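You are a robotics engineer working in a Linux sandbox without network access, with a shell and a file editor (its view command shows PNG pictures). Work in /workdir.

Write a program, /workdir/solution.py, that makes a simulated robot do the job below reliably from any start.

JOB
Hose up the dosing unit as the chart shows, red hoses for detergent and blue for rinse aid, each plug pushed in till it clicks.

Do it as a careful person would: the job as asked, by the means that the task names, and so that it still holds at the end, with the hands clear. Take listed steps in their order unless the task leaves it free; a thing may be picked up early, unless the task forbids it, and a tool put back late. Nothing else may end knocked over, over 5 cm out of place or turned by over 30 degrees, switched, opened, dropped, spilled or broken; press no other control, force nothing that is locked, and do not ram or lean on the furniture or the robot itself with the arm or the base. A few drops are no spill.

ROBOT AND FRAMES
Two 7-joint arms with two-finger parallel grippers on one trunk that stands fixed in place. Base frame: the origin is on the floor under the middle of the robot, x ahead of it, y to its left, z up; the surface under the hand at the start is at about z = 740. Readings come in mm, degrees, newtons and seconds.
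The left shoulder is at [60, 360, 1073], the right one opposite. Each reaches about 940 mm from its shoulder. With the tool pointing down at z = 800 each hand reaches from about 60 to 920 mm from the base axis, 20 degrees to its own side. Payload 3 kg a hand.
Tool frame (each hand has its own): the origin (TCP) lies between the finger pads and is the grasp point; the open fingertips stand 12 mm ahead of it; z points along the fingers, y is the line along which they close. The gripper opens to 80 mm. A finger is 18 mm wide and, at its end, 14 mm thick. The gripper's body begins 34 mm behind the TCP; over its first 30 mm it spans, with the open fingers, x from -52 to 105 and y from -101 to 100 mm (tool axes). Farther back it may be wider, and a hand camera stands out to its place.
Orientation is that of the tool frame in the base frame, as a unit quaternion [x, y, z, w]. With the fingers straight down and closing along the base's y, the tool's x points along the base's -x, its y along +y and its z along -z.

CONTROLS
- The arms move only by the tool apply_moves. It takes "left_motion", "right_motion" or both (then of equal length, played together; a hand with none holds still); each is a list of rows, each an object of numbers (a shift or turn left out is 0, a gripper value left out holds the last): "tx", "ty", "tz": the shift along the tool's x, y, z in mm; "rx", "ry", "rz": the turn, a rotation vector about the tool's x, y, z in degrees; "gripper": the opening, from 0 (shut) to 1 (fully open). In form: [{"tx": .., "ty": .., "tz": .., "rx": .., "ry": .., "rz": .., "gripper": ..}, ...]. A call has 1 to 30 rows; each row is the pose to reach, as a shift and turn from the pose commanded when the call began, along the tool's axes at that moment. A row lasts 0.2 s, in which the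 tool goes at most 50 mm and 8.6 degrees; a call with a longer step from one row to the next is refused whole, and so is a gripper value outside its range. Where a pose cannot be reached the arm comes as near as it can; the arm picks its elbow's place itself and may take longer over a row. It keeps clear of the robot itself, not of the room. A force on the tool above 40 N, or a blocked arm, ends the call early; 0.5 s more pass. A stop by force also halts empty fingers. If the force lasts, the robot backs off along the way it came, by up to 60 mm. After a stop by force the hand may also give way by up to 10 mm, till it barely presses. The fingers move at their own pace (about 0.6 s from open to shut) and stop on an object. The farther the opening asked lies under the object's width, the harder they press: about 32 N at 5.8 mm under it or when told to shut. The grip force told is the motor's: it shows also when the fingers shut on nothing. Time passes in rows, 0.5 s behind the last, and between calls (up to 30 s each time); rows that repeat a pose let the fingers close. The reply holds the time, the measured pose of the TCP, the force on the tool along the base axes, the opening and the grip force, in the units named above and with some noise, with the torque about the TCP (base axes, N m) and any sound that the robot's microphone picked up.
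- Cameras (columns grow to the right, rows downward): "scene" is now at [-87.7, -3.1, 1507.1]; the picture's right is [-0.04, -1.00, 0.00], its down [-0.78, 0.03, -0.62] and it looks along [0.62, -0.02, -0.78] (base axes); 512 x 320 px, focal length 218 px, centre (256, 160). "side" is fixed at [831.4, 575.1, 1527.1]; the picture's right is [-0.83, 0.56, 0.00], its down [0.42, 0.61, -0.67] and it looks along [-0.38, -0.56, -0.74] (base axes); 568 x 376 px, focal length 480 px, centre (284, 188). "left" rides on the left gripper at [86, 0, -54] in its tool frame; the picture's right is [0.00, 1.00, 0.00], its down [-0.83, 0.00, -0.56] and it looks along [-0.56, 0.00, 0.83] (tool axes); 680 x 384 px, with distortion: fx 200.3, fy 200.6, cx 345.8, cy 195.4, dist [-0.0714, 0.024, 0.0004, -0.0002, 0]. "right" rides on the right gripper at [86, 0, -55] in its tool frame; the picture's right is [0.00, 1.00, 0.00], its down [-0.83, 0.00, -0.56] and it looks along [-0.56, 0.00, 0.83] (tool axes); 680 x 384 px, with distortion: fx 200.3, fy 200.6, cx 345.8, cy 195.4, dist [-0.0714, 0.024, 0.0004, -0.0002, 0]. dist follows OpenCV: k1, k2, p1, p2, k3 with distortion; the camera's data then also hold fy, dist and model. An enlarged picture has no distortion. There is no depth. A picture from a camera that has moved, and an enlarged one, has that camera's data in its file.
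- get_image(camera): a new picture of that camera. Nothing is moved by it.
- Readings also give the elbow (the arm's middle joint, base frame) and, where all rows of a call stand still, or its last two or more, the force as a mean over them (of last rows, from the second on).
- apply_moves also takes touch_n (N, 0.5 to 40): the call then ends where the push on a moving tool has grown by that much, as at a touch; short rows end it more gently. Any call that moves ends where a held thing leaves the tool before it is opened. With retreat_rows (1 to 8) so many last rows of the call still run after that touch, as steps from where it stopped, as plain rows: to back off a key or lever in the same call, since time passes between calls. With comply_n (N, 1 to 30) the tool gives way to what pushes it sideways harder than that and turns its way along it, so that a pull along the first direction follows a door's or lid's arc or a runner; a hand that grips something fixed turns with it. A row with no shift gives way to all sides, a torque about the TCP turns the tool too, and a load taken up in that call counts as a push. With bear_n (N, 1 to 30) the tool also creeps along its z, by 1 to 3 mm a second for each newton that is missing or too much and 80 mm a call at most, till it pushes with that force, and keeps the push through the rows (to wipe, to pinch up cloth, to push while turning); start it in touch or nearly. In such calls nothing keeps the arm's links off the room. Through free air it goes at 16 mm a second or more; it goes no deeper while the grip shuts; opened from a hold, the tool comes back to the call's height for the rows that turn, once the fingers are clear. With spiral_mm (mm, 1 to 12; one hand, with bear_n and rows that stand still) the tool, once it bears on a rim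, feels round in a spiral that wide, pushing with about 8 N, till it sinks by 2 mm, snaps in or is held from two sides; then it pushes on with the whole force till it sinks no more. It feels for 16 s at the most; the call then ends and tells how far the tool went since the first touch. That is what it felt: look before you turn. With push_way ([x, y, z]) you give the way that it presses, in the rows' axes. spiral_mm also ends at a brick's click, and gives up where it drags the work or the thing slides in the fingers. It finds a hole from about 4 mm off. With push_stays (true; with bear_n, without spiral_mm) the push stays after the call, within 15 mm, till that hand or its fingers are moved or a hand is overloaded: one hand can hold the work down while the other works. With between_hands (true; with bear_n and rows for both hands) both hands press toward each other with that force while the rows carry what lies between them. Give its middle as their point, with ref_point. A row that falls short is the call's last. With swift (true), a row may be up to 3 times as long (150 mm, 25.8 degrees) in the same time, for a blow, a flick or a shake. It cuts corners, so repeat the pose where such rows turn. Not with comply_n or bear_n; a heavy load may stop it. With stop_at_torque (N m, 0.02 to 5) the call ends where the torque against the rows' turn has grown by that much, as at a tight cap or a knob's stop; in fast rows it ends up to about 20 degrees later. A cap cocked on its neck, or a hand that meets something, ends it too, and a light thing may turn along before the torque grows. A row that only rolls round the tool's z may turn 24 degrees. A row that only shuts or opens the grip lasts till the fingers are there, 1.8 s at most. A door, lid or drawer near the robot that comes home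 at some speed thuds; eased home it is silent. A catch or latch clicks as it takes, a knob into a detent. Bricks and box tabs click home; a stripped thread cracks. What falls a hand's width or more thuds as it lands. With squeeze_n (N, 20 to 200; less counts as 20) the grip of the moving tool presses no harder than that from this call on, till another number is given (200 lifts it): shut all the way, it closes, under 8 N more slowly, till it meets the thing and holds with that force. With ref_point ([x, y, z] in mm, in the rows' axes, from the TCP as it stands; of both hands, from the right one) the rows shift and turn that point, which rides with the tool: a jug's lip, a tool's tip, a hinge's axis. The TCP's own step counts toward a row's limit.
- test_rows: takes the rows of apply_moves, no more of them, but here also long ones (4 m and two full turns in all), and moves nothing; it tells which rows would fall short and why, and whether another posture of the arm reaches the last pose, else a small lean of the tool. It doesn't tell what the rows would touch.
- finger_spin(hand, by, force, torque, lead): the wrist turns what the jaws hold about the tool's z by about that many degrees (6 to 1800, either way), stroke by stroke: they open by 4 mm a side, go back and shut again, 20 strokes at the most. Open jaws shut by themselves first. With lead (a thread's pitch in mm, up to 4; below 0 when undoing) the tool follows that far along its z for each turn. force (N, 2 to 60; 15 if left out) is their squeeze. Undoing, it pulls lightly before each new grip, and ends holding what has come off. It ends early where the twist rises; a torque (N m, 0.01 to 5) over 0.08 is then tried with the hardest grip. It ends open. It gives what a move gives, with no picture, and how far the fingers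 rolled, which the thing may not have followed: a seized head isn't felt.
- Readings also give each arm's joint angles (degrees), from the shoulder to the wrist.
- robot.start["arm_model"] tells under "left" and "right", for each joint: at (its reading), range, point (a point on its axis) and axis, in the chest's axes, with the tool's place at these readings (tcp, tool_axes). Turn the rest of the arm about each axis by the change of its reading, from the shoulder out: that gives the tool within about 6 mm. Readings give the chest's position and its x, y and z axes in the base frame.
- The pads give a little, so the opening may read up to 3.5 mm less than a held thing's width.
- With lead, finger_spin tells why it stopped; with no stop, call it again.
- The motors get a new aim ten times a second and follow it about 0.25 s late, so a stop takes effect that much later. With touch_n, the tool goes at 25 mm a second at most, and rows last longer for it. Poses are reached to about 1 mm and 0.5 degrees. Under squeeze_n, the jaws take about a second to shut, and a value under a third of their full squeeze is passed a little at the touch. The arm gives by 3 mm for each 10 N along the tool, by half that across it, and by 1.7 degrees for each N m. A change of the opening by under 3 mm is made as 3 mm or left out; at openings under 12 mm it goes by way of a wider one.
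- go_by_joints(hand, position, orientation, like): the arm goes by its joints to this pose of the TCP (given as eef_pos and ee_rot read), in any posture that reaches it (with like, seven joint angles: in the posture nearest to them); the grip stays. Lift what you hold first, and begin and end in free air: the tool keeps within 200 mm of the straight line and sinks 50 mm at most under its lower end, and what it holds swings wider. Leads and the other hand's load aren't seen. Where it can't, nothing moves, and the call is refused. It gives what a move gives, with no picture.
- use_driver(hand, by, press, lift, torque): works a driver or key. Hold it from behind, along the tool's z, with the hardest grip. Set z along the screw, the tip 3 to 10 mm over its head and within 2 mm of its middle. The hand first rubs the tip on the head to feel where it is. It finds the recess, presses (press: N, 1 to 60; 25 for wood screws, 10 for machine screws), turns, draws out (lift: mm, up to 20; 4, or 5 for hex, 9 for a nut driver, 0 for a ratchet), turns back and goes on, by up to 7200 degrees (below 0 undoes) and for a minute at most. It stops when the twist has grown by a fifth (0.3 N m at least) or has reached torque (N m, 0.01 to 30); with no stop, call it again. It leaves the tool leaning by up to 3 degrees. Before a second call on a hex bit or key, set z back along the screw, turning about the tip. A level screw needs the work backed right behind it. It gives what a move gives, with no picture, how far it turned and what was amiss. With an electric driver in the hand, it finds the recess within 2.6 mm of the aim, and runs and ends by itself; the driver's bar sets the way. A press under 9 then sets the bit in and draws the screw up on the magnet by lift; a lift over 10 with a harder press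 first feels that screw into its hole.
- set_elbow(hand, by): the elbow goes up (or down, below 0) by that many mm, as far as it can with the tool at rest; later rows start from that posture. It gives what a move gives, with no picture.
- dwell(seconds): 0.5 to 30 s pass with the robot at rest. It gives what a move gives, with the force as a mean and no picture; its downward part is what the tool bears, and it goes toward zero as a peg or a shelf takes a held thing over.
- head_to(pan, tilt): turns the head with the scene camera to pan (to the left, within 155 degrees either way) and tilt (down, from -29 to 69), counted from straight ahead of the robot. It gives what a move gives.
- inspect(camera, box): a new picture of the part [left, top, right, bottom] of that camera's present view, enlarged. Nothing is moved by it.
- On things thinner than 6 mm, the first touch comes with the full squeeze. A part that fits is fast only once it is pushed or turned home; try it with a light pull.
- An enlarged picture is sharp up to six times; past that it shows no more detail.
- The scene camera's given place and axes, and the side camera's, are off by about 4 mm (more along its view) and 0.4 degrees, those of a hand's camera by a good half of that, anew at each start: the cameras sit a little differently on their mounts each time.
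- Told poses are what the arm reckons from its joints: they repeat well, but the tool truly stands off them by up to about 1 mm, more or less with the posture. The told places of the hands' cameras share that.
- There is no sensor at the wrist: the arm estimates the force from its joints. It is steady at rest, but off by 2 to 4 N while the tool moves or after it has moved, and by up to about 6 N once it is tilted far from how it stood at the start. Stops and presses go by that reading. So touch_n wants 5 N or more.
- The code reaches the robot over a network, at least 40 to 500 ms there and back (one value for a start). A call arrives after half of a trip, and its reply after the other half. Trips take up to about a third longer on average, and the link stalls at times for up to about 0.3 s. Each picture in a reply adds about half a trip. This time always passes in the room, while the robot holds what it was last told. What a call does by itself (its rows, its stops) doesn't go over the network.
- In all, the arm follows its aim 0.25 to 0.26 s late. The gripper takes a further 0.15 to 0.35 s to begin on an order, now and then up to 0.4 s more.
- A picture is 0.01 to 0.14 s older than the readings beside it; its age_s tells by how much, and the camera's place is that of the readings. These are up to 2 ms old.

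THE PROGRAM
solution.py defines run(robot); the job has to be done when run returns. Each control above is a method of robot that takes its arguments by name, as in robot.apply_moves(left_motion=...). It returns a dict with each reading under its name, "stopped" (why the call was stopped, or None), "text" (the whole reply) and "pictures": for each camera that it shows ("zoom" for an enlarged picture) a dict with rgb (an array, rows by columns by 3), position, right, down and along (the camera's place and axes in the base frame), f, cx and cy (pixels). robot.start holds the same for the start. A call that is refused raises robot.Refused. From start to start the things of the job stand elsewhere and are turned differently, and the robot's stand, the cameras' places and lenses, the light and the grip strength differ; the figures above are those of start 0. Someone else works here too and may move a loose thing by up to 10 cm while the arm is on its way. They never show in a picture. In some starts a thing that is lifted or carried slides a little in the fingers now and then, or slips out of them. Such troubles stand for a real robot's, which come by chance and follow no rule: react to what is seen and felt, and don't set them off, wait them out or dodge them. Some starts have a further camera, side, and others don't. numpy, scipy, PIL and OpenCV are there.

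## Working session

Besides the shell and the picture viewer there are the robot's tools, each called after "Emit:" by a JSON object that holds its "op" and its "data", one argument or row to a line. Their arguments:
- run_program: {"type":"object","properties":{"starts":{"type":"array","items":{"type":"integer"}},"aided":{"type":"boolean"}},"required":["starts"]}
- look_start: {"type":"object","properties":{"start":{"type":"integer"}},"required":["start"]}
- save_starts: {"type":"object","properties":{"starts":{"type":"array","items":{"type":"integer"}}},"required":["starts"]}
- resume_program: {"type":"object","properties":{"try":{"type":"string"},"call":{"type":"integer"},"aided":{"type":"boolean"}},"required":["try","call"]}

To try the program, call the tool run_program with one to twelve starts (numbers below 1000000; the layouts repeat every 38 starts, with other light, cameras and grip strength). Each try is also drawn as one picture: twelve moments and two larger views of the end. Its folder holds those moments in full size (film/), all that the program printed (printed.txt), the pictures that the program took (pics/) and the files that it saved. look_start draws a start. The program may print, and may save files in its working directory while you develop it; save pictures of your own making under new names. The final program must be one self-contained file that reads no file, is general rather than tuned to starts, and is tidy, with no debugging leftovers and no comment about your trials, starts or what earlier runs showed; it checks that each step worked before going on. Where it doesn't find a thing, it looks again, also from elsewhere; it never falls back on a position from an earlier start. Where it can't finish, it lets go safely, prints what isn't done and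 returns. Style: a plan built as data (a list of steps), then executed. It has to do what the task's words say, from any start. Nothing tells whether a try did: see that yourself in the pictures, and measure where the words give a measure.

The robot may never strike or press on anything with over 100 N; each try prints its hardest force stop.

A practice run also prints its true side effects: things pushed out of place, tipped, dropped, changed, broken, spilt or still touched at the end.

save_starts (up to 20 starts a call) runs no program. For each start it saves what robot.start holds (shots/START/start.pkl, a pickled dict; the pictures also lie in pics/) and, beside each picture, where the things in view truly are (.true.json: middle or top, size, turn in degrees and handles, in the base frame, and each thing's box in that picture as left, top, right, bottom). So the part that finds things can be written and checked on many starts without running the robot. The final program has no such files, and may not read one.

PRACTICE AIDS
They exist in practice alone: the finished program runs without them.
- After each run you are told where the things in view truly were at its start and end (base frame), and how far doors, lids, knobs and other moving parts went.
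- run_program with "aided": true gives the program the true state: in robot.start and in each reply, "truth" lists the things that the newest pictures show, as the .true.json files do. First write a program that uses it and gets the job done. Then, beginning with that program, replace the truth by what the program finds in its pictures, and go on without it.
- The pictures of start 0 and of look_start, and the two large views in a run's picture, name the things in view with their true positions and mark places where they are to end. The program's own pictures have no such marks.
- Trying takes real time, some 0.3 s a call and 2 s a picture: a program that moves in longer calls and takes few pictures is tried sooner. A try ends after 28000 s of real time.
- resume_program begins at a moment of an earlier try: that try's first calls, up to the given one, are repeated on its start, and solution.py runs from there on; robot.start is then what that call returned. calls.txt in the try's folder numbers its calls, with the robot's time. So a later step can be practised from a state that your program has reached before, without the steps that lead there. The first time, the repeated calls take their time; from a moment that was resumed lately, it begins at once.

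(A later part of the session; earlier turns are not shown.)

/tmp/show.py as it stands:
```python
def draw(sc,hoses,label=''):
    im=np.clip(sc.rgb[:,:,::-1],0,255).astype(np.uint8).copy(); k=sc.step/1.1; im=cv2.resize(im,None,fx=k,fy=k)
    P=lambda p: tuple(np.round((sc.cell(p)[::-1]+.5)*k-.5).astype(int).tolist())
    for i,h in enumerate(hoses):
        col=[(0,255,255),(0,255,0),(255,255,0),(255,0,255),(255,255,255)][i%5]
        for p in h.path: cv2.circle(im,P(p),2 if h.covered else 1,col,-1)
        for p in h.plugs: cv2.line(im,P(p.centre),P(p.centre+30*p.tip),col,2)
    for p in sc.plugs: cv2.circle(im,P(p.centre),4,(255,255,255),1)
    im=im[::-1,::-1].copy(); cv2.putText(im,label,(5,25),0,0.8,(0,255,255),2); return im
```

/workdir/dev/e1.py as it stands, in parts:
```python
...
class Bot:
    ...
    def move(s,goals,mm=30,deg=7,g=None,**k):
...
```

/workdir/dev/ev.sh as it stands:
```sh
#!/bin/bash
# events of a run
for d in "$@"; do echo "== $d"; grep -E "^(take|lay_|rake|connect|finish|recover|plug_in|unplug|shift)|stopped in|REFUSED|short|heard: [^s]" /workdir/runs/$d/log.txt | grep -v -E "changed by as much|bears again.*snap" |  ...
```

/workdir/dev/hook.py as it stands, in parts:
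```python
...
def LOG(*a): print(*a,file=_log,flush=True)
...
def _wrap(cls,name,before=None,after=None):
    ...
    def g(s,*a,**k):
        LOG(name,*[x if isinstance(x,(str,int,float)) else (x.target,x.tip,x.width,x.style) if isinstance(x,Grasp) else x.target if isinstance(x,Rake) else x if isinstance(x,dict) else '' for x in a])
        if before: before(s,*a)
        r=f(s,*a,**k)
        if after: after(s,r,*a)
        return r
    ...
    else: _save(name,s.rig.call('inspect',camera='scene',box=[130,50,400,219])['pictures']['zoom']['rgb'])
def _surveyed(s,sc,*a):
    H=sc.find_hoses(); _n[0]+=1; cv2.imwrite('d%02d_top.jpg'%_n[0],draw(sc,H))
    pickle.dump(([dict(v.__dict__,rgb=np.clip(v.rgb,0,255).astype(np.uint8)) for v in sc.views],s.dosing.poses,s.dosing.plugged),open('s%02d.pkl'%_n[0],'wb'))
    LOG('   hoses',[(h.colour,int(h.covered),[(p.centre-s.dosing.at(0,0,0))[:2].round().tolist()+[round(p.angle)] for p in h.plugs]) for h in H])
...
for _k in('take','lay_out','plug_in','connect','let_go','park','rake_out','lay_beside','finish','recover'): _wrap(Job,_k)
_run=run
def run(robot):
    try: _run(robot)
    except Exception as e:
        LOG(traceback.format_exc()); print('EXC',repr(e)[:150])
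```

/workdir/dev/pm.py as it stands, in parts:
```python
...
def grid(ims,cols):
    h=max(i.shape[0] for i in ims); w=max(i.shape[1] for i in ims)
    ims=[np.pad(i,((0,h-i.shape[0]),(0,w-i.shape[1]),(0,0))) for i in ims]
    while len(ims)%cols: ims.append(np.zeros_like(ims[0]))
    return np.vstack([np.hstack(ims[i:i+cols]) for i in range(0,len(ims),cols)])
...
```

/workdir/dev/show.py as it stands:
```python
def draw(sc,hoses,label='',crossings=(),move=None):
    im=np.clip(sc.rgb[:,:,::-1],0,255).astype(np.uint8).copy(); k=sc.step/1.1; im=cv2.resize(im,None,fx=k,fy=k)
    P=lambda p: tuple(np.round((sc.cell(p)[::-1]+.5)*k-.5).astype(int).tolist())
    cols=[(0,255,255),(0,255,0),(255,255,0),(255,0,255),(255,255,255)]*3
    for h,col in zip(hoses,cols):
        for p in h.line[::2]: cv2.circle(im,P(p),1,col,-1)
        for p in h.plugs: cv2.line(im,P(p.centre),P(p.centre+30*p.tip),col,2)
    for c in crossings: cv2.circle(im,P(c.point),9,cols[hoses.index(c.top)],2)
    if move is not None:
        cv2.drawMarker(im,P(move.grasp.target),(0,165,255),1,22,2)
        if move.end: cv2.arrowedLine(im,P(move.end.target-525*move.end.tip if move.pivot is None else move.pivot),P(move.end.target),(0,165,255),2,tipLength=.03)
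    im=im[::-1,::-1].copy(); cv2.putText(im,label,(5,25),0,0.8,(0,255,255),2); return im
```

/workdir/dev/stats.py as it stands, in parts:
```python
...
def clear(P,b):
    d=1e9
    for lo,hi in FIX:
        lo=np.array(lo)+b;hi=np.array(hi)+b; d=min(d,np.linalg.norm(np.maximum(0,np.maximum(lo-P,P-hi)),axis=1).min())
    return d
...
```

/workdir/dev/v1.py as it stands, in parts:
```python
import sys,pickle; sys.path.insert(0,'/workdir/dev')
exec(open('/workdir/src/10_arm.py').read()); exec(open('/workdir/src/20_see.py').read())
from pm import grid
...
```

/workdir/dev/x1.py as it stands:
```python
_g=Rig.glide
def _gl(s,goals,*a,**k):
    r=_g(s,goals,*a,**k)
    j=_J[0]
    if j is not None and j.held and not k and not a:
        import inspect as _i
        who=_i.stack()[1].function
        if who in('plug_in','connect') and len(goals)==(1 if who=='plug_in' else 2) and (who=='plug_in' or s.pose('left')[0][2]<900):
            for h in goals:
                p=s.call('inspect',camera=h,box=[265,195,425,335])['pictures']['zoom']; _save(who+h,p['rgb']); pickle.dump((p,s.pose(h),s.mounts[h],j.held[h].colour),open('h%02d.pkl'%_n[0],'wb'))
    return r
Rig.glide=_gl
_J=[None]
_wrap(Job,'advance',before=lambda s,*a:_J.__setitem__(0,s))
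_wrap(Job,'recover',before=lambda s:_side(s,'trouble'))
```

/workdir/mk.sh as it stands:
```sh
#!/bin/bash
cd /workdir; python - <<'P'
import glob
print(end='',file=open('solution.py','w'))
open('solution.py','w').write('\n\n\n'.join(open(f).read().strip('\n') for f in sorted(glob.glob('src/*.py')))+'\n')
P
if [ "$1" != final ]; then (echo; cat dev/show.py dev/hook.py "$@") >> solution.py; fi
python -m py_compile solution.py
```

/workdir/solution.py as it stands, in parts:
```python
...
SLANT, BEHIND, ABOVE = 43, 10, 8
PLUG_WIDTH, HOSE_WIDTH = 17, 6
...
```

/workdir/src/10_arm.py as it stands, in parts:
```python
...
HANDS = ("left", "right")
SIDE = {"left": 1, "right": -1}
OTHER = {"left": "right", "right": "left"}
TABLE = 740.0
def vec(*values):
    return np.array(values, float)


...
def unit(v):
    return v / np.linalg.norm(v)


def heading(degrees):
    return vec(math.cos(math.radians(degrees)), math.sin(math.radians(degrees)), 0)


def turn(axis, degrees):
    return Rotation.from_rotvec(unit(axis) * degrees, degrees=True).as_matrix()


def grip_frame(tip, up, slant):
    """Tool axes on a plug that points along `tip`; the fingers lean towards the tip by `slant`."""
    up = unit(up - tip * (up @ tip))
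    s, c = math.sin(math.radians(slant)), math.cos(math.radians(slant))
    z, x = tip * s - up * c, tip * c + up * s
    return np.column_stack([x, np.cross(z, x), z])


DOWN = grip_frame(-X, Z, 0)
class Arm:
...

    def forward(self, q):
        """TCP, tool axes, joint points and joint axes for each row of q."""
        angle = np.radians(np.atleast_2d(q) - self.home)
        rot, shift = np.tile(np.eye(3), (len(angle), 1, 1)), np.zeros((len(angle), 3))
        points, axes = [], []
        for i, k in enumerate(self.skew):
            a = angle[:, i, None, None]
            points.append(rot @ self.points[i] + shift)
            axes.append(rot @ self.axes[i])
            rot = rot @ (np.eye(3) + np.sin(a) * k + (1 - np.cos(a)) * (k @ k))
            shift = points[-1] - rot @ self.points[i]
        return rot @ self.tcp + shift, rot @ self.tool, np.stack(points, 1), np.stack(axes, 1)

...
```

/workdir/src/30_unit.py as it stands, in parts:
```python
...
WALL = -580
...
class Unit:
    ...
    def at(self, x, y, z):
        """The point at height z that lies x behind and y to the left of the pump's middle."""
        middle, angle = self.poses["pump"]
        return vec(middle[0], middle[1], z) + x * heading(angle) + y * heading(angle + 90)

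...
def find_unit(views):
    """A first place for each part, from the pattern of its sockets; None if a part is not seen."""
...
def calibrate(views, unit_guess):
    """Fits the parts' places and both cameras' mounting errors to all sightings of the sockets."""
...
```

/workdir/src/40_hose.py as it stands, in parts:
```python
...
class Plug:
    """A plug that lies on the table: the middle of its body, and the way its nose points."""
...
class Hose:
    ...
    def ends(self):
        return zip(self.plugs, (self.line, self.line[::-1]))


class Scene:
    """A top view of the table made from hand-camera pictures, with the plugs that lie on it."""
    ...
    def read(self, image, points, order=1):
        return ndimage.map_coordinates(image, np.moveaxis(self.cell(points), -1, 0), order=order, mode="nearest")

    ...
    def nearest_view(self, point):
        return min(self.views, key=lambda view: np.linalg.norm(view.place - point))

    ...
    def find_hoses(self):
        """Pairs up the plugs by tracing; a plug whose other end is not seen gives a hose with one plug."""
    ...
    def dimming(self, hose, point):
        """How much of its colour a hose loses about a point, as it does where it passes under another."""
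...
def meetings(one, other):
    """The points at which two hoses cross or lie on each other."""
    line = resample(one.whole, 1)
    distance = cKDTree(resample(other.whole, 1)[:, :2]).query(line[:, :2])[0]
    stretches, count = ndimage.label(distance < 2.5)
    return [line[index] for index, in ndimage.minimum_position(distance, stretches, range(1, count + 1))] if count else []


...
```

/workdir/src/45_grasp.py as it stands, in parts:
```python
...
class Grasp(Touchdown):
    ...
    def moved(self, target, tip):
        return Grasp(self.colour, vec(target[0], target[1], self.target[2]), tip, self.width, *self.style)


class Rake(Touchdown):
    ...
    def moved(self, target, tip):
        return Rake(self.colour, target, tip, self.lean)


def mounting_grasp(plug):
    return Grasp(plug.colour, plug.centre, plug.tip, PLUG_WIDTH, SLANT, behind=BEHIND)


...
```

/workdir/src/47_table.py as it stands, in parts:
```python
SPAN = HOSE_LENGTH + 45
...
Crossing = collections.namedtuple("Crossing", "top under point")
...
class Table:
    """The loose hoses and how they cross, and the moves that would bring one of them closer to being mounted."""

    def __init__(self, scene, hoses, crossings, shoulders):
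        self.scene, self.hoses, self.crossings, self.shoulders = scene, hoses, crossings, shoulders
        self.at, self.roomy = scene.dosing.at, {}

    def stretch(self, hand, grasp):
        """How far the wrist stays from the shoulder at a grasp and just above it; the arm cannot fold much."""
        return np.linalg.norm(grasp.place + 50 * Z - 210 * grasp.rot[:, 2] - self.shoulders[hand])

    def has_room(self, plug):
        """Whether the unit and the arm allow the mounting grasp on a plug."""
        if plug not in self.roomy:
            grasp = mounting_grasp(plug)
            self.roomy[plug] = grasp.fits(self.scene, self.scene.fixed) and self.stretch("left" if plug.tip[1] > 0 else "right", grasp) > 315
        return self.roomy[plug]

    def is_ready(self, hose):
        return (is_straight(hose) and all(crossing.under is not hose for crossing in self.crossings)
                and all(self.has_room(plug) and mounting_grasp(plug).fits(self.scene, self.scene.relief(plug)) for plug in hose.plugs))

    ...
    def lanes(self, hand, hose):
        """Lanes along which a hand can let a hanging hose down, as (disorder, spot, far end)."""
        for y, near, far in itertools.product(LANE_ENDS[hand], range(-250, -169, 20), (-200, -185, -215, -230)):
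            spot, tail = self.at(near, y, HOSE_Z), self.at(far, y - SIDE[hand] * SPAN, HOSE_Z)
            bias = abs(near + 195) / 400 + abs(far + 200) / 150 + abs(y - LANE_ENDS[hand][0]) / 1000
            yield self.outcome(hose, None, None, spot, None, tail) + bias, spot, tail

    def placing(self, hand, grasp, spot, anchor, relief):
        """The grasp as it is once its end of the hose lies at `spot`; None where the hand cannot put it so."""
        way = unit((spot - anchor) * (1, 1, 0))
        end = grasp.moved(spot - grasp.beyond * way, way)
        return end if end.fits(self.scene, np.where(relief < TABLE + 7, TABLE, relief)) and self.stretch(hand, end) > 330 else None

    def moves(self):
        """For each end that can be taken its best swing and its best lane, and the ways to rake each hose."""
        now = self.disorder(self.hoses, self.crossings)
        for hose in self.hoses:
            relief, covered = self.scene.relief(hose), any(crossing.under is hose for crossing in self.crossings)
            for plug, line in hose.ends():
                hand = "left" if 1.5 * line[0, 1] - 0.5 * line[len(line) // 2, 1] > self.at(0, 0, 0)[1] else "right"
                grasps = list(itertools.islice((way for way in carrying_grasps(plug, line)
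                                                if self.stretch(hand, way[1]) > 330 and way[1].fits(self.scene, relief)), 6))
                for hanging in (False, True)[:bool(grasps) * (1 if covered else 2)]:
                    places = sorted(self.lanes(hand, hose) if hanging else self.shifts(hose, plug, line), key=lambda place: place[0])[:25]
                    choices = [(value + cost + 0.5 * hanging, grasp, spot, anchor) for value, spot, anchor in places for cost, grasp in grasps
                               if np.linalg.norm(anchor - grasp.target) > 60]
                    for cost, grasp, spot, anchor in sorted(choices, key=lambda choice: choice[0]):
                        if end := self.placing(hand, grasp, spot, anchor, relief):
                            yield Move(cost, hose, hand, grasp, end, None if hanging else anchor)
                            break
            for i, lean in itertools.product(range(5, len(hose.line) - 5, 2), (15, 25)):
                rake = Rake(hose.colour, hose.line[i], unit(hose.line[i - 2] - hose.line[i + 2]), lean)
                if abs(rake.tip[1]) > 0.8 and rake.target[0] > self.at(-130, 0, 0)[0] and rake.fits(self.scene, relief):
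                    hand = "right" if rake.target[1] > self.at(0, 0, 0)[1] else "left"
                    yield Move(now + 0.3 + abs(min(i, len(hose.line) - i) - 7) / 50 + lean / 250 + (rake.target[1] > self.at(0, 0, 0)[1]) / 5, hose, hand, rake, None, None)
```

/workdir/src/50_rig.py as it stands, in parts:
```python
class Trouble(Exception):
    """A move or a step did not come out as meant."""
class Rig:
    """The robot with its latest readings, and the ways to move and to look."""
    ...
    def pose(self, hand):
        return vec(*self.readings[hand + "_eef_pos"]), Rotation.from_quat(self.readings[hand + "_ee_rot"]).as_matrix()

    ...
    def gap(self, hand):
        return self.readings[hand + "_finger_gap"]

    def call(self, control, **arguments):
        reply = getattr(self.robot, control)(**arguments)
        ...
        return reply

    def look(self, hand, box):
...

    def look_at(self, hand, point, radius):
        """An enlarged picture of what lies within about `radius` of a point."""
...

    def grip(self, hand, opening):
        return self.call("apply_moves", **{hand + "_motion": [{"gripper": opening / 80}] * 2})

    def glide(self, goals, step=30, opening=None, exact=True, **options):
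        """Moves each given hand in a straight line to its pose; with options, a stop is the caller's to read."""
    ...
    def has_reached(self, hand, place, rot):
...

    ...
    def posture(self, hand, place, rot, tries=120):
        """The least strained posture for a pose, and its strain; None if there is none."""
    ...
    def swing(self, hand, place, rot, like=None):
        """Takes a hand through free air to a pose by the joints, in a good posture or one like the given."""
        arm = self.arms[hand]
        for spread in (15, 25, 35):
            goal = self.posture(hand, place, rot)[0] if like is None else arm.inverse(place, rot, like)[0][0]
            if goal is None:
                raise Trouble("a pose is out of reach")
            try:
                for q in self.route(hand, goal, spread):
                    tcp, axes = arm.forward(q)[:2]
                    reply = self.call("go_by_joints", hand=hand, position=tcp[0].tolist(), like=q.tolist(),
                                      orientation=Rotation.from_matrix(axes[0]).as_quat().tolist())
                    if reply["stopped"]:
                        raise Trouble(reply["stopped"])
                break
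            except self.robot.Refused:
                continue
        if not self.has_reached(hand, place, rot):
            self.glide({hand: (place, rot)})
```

View /workdir/view/a.png

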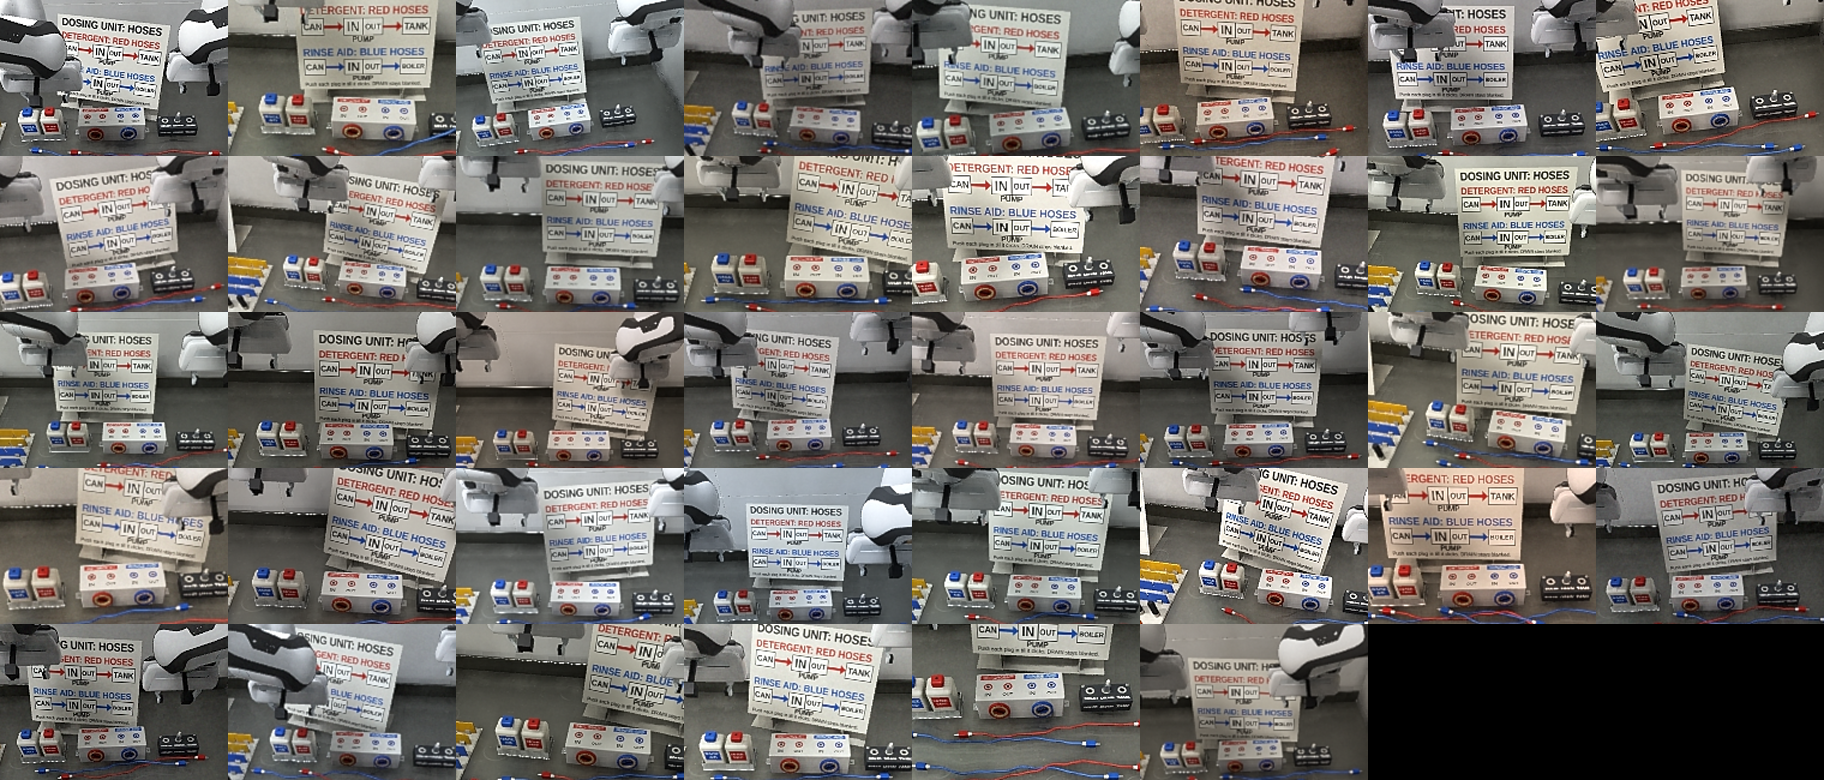

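```bash
cd /workdir && cp src/60_job.py dev/60_job_old.txt && python - <<'E'
import re
p='src/47_table.py'; s=open(p).read()
s=s.replace('''    def __init__(self, scene, hoses, crossings, shoulders):
        self.scene, self.hoses, self.crossings, self.shoulders = scene, hoses, crossings, shoulders
        self.at, self.roomy = scene.dosing.at, {}

    def stretch(self, hand, grasp):
        """How far the wrist stays from the shoulder at a grasp and just above it; the arm cannot fold much."""
        return np.linalg.norm(grasp.place + 50 * Z - 210 * grasp.rot[:, 2] - self.shoulders[hand])
''','''    def __init__(self, scene, hoses, crossings, arms):
        self.scene, self.hoses, self.crossings, self.arms = scene, hoses, crossings, arms
        self.at, self.roomy = scene.dosing.at, {}

    def stretch(self, hand, grasp):
        """How far the wrist stays from the shoulder at a grasp and just above it; the arm cannot fold much."""
        return np.linalg.norm(self.arms[hand].wrist(grasp.place + 50 * Z, grasp.rot))
''')
s=s.replace('grasp) > 315','grasp) > 255').replace('self.stretch(hand, end) > 330','self.stretch(hand, end) > 280').replace('self.stretch(hand, way[1]) > 330','self.stretch(hand, way[1]) > 270')
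open(p,'w').write(s)
p='src/10_arm.py'; s=open(p).read()
s=s.replace('''    def forward(self, q):''','''    def wrist(self, place, rot):
        """About where the wrist is at a pose, counted from the shoulder."""
        return place - 210 * rot[:, 2] - self.points[0]

    def unfolded(self, place, rot):
        """The pose, moved ahead as far as it takes to keep the elbow from folding to its limit."""
        ahead, *aside = self.wrist(place, rot)
        return place + max(0, math.sqrt(max(0, 330 ** 2 - math.hypot(*aside) ** 2)) - ahead) * X, rot

    def forward(self, q):''')
open(p,'w').write(s)
p='src/50_rig.py'; s=open(p).read()
s=s.replace('''{"gripper": opening / 80}] * 2})''','''{"gripper": min(1, opening / 80)}] * 2})''')
s=s.replace('''        if not self.has_reached(hand, place, rot):
            self.glide({hand: (place, rot)})''','''        if not self.has_reached(hand, place, rot):
            self.glide({hand: (place, rot)}, exact=False)''')
open(p,'w').write(s)
E
cat > src/60_job.py <<'E'
# Each step joins two sockets with a hose. An end is (hand, socket, the way the hand faces in degrees from straight
# ahead); the outer socket comes first. The steps of one colour are taken in this order.
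PLAN = [
    dict(colour="red", ends=[("left", "detergent CAN", -35), ("right", "detergent IN", -10)]),
    dict(colour="blue", ends=[("left", "rinse CAN", -38), ("right", "rinse IN", -10)]),
    dict(colour="blue", ends=[("right", "BOILER", 25), ("left", "rinse OUT", 5)]),
    dict(colour="red", ends=[("right", "TANK", 35), ("left", "detergent OUT", 5)]),
]
TABLE_BOX = [134, 8, 557, 247]
SEATED = 12.7
PARKING = {"left": 520, "right": -400}
TURNS = 36


def upright(hand):
    return grip_frame(SIDE[hand] * Y, Z, 0)


class Job:
    """Works through the plan, looking at the table anew before each hose."""

    def __init__(self, robot):
        self.rig, self.held, self.tried = Rig(robot), {}, []
        self.dosing = self.table = self.hose = self.move = None
        self.fruitless = 0

    def table_poses(self, place_of, yaw):
        rot = turn(Z, yaw) @ turn(Y, 15 - abs(yaw) / 4) @ DOWN
        return {hand: (place_of(205 * SIDE[hand] - 25 - 1.6 * yaw), rot) for hand in HANDS}

    def locate_unit(self):
        """Finds the dosing unit, then measures it and the cameras' mounts from three sides."""
        rig = self.rig
        for ahead, left in ((500, -15), (420, -15), (560, 60), (500, -80)):
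            rig.glide(self.table_poses(lambda y: vec(ahead, left + y, 1080), 0), exact=False)
            guess = find_unit([rig.look(hand, TABLE_BOX) for hand in HANDS])
            if guess is None:
                continue
            views = []
            for yaw in (-50, 50, 0):
                rig.glide(self.table_poses(lambda y: guess.at(-90, y, 1080), yaw), exact=False)
                views += [rig.look_at(hand, guess.poses[part][0], 120)
                          for hand, part in (("left", "cans"), ("left", "pump"), ("right", "pump"), ("right", "block"))]
            if fit := calibrate(views, guess):
                self.dosing, rig.mounts = fit
                rig.wall = self.dosing.at(0, WALL, 0)[1]
                return
        raise Trouble("the dosing unit was not found")

    def survey(self, yaw):
        """Looks at the table with both hands' cameras, and makes out the hoses and how they cross."""
        poses = self.table_poses(lambda y: self.dosing.at(-90, y, 1080), yaw)
        for hand in HANDS:
            self.rig.swing(hand, *poses[hand])
        views = [self.rig.look(hand, TABLE_BOX) for hand in HANDS]
        scene = Scene(views, self.dosing, self.dosing.at(-345, -600, 0), self.dosing.at(20, 450, 0), 1.5)
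        hoses = scene.find_hoses()
        crossings = [self.crossing(scene, pair, point) for pair in itertools.combinations(hoses, 2) for point in meetings(*pair)]
        self.table = Table(scene, hoses, crossings, self.rig.arms)

    def crossing(self, scene, pair, point):
        """Which of two hoses lies on top at a point; two of one colour take a closer look."""
        views = scene.views
        if pair[0].colour == pair[1].colour:
            views = [self.rig.look_at(scene.nearest_view(point).hand, point, 50)]
        close = Scene(views, self.dosing, point - 45, point + 45, 0.6)
        return Crossing(*sorted(pair, key=lambda hose: close.dimming(hose, point)), point)

    def look_closely(self, hand, grasp):
        """The grasp, corrected by a picture from close above."""
        view = self.rig.look_at(hand, grasp.target, 60)
        scene = Scene([view], self.dosing, grasp.target - 60, grasp.target + 60, 0.7)
        if grasp.width == PLUG_WIDTH:
            for plug in scene.plugs:
                if plug.colour == grasp.colour and np.linalg.norm(plug.centre - grasp.target) < 15 and plug.tip @ grasp.tip > 0.9:
                    return grasp.moved(plug.centre, plug.tip)
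        else:
            points = scene.grid[scene.tints[grasp.colour] > 0.5]
            points = points[np.linalg.norm(points - grasp.target, axis=1) < 12]
            if len(points) > 80:
                return grasp.moved(points.mean(0), grasp.tip)
        raise Trouble("the hose no longer lies where it was seen")

    def park(self, hand):
        self.rig.swing(hand, *self.rig.arms[hand].unfolded(self.dosing.at(-170, PARKING[hand], 1080), turn(Z, -45 * SIDE[hand]) @ DOWN))

    def drift(self, hand, place, rot, **options):
        """Moves a hand straight through free air, as near to a pose as the arm can easily go."""
        self.rig.glide({hand: self.rig.arms[hand].unfolded(place, rot)}, exact=False, **options)

    def come_down(self, hand, grasp):
        """Sets the fingers down as the grasp, or the rake, asks after a close look; gives it as corrected."""
        rig = self.rig
        rig.swing(hand, *rig.arms[hand].unfolded(grasp.place + 170 * Z, grasp.rot), rig.posture(hand, grasp.place, grasp.rot)[0])
        rig.glide({hand: (grasp.place + 70 * Z, grasp.rot)}, opening=80, exact=False)
        grasp = self.look_closely(hand, grasp)
        rig.glide({hand: (grasp.place + 55 * Z, grasp.rot)}, step=5, opening=grasp.opening, exact=False)
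        rig.glide({hand: (grasp.place + 22 * Z, grasp.rot)}, step=20)
        for _ in range(2):
            rig.glide({hand: (grasp.place, grasp.rot)}, step=3, touch_n=7)
            if rig.pose(hand)[0][2] < grasp.place[2] + grasp.leeway:
                return grasp
            rig.glide({hand: (rig.pose(hand)[0] + 5 * Z, grasp.rot)})
        raise Trouble("a finger came down on something")

    def take(self, hand, grasp):
        grasp = self.come_down(hand, grasp)
        self.rig.grip(hand, 0)
        if not grasp.width - 3.5 < self.rig.gap(hand) < grasp.width + 1.5:
            raise Trouble("the fingers did not shut on the hose as they should")
        self.held[hand] = grasp

    def lift(self, hand):
        """Takes a hand up off the table or a socket, and away from the unit."""
        place, rot = self.rig.pose(hand)
        front = self.dosing.at(-130, 0, 0)[0]
        if place[2] < 920:
            self.rig.glide({hand: (place + 50 * Z, rot)}, step=20, exact=False)
        if place[0] > front:
            self.drift(hand, vec(front, place[1], max(self.rig.pose(hand)[0][2], TABLE + 90)), rot)

    def let_go(self, hand, way, opening):
        """Opens the fingers a little, draws the hand back and opens them fully."""
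        self.held.pop(hand, None)
        self.rig.grip(hand, opening)
        place, rot = self.rig.pose(hand)
        self.rig.glide({hand: (place + 35 * way, rot)}, step=20, exact=False)
        self.drift(hand, place + 90 * way, rot, opening=80)

    def set_down(self, ends):
        """Lowers the held ends onto the table in the given grasps, and lets go."""
        self.rig.glide({hand: (end.place + 25 * Z, end.rot) for hand, end in ends.items()})
        for hand, end in ends.items():
            self.rig.glide({hand: (end.place + Z, end.rot)}, step=5, touch_n=7)
        for hand, end in ends.items():
            self.let_go(hand, Z, end.opening)

    def rake_out(self, hand, rake):
        """Draws a hose away from the unit with the shut fingertips."""
        rake = self.come_down(hand, rake)
        self.rig.glide({hand: (rake.place - 70 * X, rake.rot)}, step=8)
        self.rig.glide({hand: (rake.place - 60 * X + 120 * Z, rake.rot)}, step=20, exact=False)

    def hang(self, hand, end):
        """Lifts the held end till the hose hangs free, and lets the hose down straight along a lane."""
        rig, length = self.rig, SPAN - end.beyond

        def waypoint(back, up):
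            rot = turn(X, -SIDE[hand] * 45 * max(0, back - 0.35)) @ end.rot
            return rig.arms[hand].unfolded(end.place + length * (up * Z - back * end.tip), rot)

        rig.swing(hand, *waypoint(0.25, 0.45))
        rig.swing(hand, *waypoint(1.0, 1.0))
        rig.call("dwell", seconds=2)
        rig.glide({hand: waypoint(0.8, 0.85)}, exact=False)
        rig.swing(hand, *waypoint(0.35, 0.4))
        self.set_down({hand: end})

    def swing_over(self, hand, end, pivot):
        """Lifts the held end off whatever it lies on, as far as the pivot, and lays it down in a new direction."""
        length, front = np.linalg.norm(end.target - pivot), self.dosing.at(-130, 0, 0)[0]
        for way, out, up in ((unit(self.held[hand].target - pivot), 0.6, 0.7), (end.tip, 0.6, 0.7), (end.tip, 0.87, 0.4)):
            place = pivot + length * out * way + max(length * up, 70) * Z
            self.rig.swing(hand, *self.rig.arms[hand].unfolded(np.minimum(place, (front, np.inf, np.inf)), end.rot))
        self.set_down({hand: end})

    def put_down(self):
        """Lays down what the hands hold: as the present move has it, or else along the best lane."""
        hand, *others = sorted(self.held, reverse=True)
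        if self.move:
            end, pivot = self.held[hand].moved(self.move.end.target, self.move.end.tip), self.move.pivot
            return self.hang(hand, end) if pivot is None else self.swing_over(hand, end, pivot)
        _, spot, tail = min(self.table.lanes(hand, self.hose), key=lambda lane: lane[0])
        way = unit(spot - tail)
        if not others:
            return self.hang(hand, self.held[hand].moved(spot, way))
        for hand in HANDS:
            self.rig.swing(hand, *self.carrying_pose(hand, (spot + tail) / 2))
        self.set_down({"right": self.held["right"].moved(spot - 8 * way, way), "left": self.held["left"].moved(tail + 8 * way, -way)})

    def rearrange(self, move):
        """Makes one of the table's moves, which lays a hose better for mounting."""
        self.hose, self.move = move.hose, move
        self.tried.append(move.grasp.target)
        self.park(OTHER[move.hand])
        if move.end is None:
            return self.rake_out(move.hand, move.grasp)
        self.take(move.hand, move.grasp)
        self.lift(move.hand)
        self.put_down()

    def carrying_pose(self, hand, middle):
        """The pose in which a hand holds its plug while the hose hangs slack between both hands."""
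        return vec(max(self.dosing.at(-190, 0, 0)[0], 400), middle[1] + 170 * SIDE[hand], 980), upright(hand)

    def seat(self, hand, name, facing):
        """The pose of a hand that holds a plug home in a socket, the level way it faces, and the arm's posture there."""
        way = heading(facing + self.dosing.poses["pump"][1])
        place, rot = self.dosing.socket(name) - ABOVE * way + (SEATED + BEHIND) * Z, grip_frame(-Z, -way, SLANT)
        return place, rot, way, self.rig.posture(hand, place, rot)[0]

    def plug_in(self, hand, name, facing):
        """Pushes the held plug into a socket till it clicks, and lets go of it."""
        rig, (seat, rot, way, posture) = self.rig, self.seat(hand, name, facing)
        rig.swing(hand, seat - 70 * way + 100 * Z, rot, posture)
        for offset in (0, 4.5, -4.5):
            rig.glide({hand: (seat + offset * way + 50 * Z, rot)})
            rig.glide({hand: (seat + offset * way + 19 * Z, rot)}, step=15)
            reply = rig.call("apply_moves", **{hand + "_motion": [{}] * 3}, bear_n=30, spiral_mm=5, push_way=(rot.T @ -Z).tolist())
            if "snap" in reply["text"]:
                self.dosing.plugged.add(name)
                self.let_go(hand, -rot[:, 2], 25)
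                return self.park(hand)
        raise Trouble(f"the plug did not click into {name}")

    def unplug(self, colour, hand, name, facing):
        """Takes a plug out of its socket again, so that its hose can be laid out anew."""
        rig, (seat, rot, way, posture) = self.rig, self.seat(hand, name, facing)
        rig.swing(hand, seat - 90 * rot[:, 2], rot, posture)
        rig.glide({hand: (seat - 45 * rot[:, 2], rot)}, step=15, opening=34)
        rig.glide({hand: (seat, rot)}, step=5, touch_n=10)
        rig.grip(hand, 0)
        if abs(rig.gap(hand) - PLUG_WIDTH + 1) > 2.5:
            self.let_go(hand, -rot[:, 2], 34)
            raise Trouble(f"the plug in {name} could not be taken")
        self.held[hand] = mounting_grasp(Plug(colour, 0, 0, 0))
        rig.glide({hand: (seat + 25 * Z, rot)}, step=2)
        self.dosing.plugged.remove(name)
        rig.glide({hand: (seat + 50 * Z, rot)})
        rig.glide({hand: (seat - 70 * way + 100 * Z, rot)}, exact=False)

    def connect(self, step, hose):
        """Takes a hose by both plugs and pushes them into the step's sockets."""
        rig, self.hose, self.move = self.rig, hose, None
        self.tried += [plug.centre for plug in hose.plugs]
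        self.park("right")
        for hand, plug in zip(HANDS, sorted(hose.plugs, key=lambda plug: -plug.centre[1])):
            self.take(hand, mounting_grasp(plug))
        rig.glide({hand: (rig.pose(hand)[0] + vec(0, -15 * SIDE[hand], 70), rig.pose(hand)[1]) for hand in HANDS}, exact=False)
        first, socket, _ = step["ends"][0]
        rig.glide({hand: self.carrying_pose(hand, self.dosing.socket(socket) - 90 * SIDE[first] * Y) for hand in HANDS}, exact=False)
        for end in step["ends"]:
            self.plug_in(*end)
        self.tried.clear()

    def tries(self, point):
        return sum(np.linalg.norm(point - earlier) < 20 for earlier in self.tried)

    def advance(self):
        """Does the most useful next thing: connects a hose, or lays one ready for that."""
        self.survey((0, -30, 30)[self.fruitless % 3])
        table, steps = self.table, self.open_steps()
        for step in {step["colour"]: step for step in reversed(steps)}.values():
            for hose in table.hoses:
                if hose.colour == step["colour"] and table.is_ready(hose) and min(self.tries(plug.centre) for plug in hose.plugs) < 2:
                    return self.connect(step, hose)
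        moves = list(table.moves())
        if not moves:
            self.fruitless += 1
            raise Trouble("no hose can be taken")
        self.rearrange(min(moves, key=lambda move: move.cost + 0.4 * self.tries(move.grasp.target) + self.rig.random.random() * len(self.tried) / 40))

    def recover(self):
        """After trouble: takes a half-mounted hose off again, puts down what the hands hold, and leaves them clear."""
        rig = self.rig
        rig.call("dwell", seconds=1)
        for hand in HANDS:
            if hand not in self.held or rig.gap(hand) < 2:
                self.held.pop(hand, None)
                rig.grip(hand, max(rig.gap(hand), 29))
            self.lift(hand)
        for hand in HANDS:
            if hand not in self.held:
                rig.grip(hand, 80)
                self.park(hand)
        for step in self.open_steps():
            for hand, name, facing in step["ends"]:
                if name in self.dosing.plugged and hand not in self.held:
                    if OTHER[hand] in self.held:
                        rig.swing(OTHER[hand], *self.carrying_pose(OTHER[hand], self.dosing.socket(name) - 90 * SIDE[hand] * Y))
                    self.move = None
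                    self.unplug(step["colour"], hand, name, facing)
        if self.held:
            self.put_down()

    def open_steps(self):
        return [step for step in PLAN if any(name not in self.dosing.plugged for _, name, _ in step["ends"])]


def run(robot):
    job = Job(robot)
    job.locate_unit()
    troubled = False
    for _ in range(TURNS):
        try:
            if troubled:
                job.recover()
            troubled = False
            if job.open_steps():
                job.advance()
        except (Trouble, robot.Refused) as trouble:
            print("Trouble:", str(trouble)[:70])
            troubled = True
    job.survey(0)
    print("open", len(job.open_steps()))
E
python - <<'E'
p='/workdir/dev/hook.py'; s=open(p).read()
a=s.index('def _surveyed'); b=s.index('_run=run')
s=s[:a]+'''def _surveyed(s,r,*a):
    T=s.table; sc=T.scene; H=T.hoses; _n[0]+=1; s._k=_n[0]; cv2.imwrite('d%02d_top.jpg'%_n[0],draw(sc,H,'',T.crossings))
    pickle.dump(([dict(v.__dict__,rgb=np.clip(v.rgb,0,255).astype(np.uint8)) for v in sc.views],s.dosing.poses,s.dosing.plugged),open('s%02d.pkl'%_n[0],'wb'))
    LOG('   hoses',[(h.colour,sum(c.under is h for c in T.crossings),[(p.centre-s.dosing.at(0,0,0))[:2].round().tolist()+[round(p.angle)] for p in h.plugs]) for h in H])
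def _moved(s,m):
    T=s.table; cv2.imwrite('d%02d_top.jpg'%s._k,draw(T.scene,T.hoses,'R' if m.end is None else 'H' if m.pivot is None else 'S',T.crossings,m)); _ev.append('R' if m.end is None else 'H' if m.pivot is None else 'S')
_ev=[]
_wrap(Job,'survey',after=_surveyed)
_wrap(Job,'rearrange',before=_moved)
_wrap(Job,'locate_unit',after=lambda s,r:LOG({k:(v[0],round(v[1],2)) for k,v in s.dosing.poses.items()},s.rig.mounts))
_wrap(Job,'look_closely',after=lambda s,r,h,g:LOG('   corrected',r.target-g.target,r.tip))
_wrap(Job,'connect',before=lambda s,st,h:_ev.append(str(PLAN.index(st))))
_wrap(Job,'recover',before=lambda s:_ev.append('!'))
_wrap(Job,'unplug',before=lambda s,*a:_ev.append('u'))
for _k in('take','hang','swing_over','plug_in','let_go','park','rake_out','advance'): _wrap(Job,_k)
'''+s[b:]
s=s.replace("print('EXC',repr(e)[:150])","print('EXC',repr(e)[:150])\n    print(''.join(_ev))")
open(p,'w').write(s)
E
sed -i 's/\^(take|lay_|rake|connect|finish|recover|plug_in|unplug|shift)/^(take|hang|rake|connect|recover|plug_in|unplug|swing_over)/' dev/ev.sh
sed -i "s/^SH=.*; ims={}/st=pickle.load(open('shots\/0\/start.pkl','rb')); SH={h:Arm(st,h) for h in HANDS}; ims={}/" dev/v4.py
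./mk.sh dev/x1.py && python dev/v4.py 3 15 16 22 23 25 26 5 10
```

```text
3 2 [] now 4.2 ['1.1H', '2.9S', '4.6R', '4.6R', '4.6R'] ('right', (0, 0, 1, 0, 0, 0)) 0.3s
5 4 ['2.16/0.13'] now 5.4 ['2.0S', '2.7H', '3.1H', '3.2S', '3.7S'] ('left', (0, 0, 1, 0, 6, 0)) 0.5s
10 4 ['0.01/2.26'] now 5.5 ['3.0H', '3.4H', '3.9S', '4.0S', '4.2S'] ('right', (0, 0, 1, 0, 0, 0)) 0.5s
15 3 [] now 2.5 ['0.9S', '1.1S', '1.3S', '1.4H', '2.1H'] ('right', (0, -12, 1, 0, 0, 0)) 0.5s
16 2 ['2.26/0.04', '0.07/3.01'] now 7.4 ['5.5S', '6.7S', '7.7R', '7.8R', '7.8R'] ('right', (0, 0, 1, 0, 0, 0)) 0.3s
22 2 [] now 4.1 ['1.1H', '3.2S', '4.5R', '4.5R', '4.5R'] ('right', (0, 0, 1, 0, 0, 0)) 0.3s
23 3 ['0.03/2.06', '0.12/1.97'] now 7.2 ['2.0H', '2.2H', '3.4S', '5.7S', '7.2S'] ('right', (20, 12, 1, 0, 0, 0)) 0.4s
25 3 ['0.03/2.17', '2.19/0.05'] now 4.2 ['2.6S', '2.7S', '3.2H', '3.4H', '4.2S'] ('left', (20, 0, 1, 0, 0, 0)) 0.4s
26 3 ['0.08/2.02'] now 3.1 ['1.4S', '1.7H', '1.9H', '3.1S', '3.1S'] ('left', (20, -12, 1, 0, 0, 0)) 0.4s
```

```bash
cd /workdir && python - <<'E'
p='src/60_job.py'; s=open(p).read()
s=s.replace('''        for step in {step["colour"]: step for step in reversed(steps)}.values():
            for hose in table.hoses:
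                if hose.colour == step["colour"] and table.is_ready(hose) and min(self.tries(plug.centre) for plug in hose.plugs) < 2:
                    return self.connect(step, hose)
''','''        for step, hose in itertools.product(steps, table.hoses):
            if hose.colour == step["colour"] and table.is_ready(hose) and min(self.tries(plug.centre) for plug in hose.plugs) < 2:
                return self.connect(step, hose)
''')
open(p,'w').write(s)
E
./mk.sh dev/x1.py
```

```text
(no output)
```

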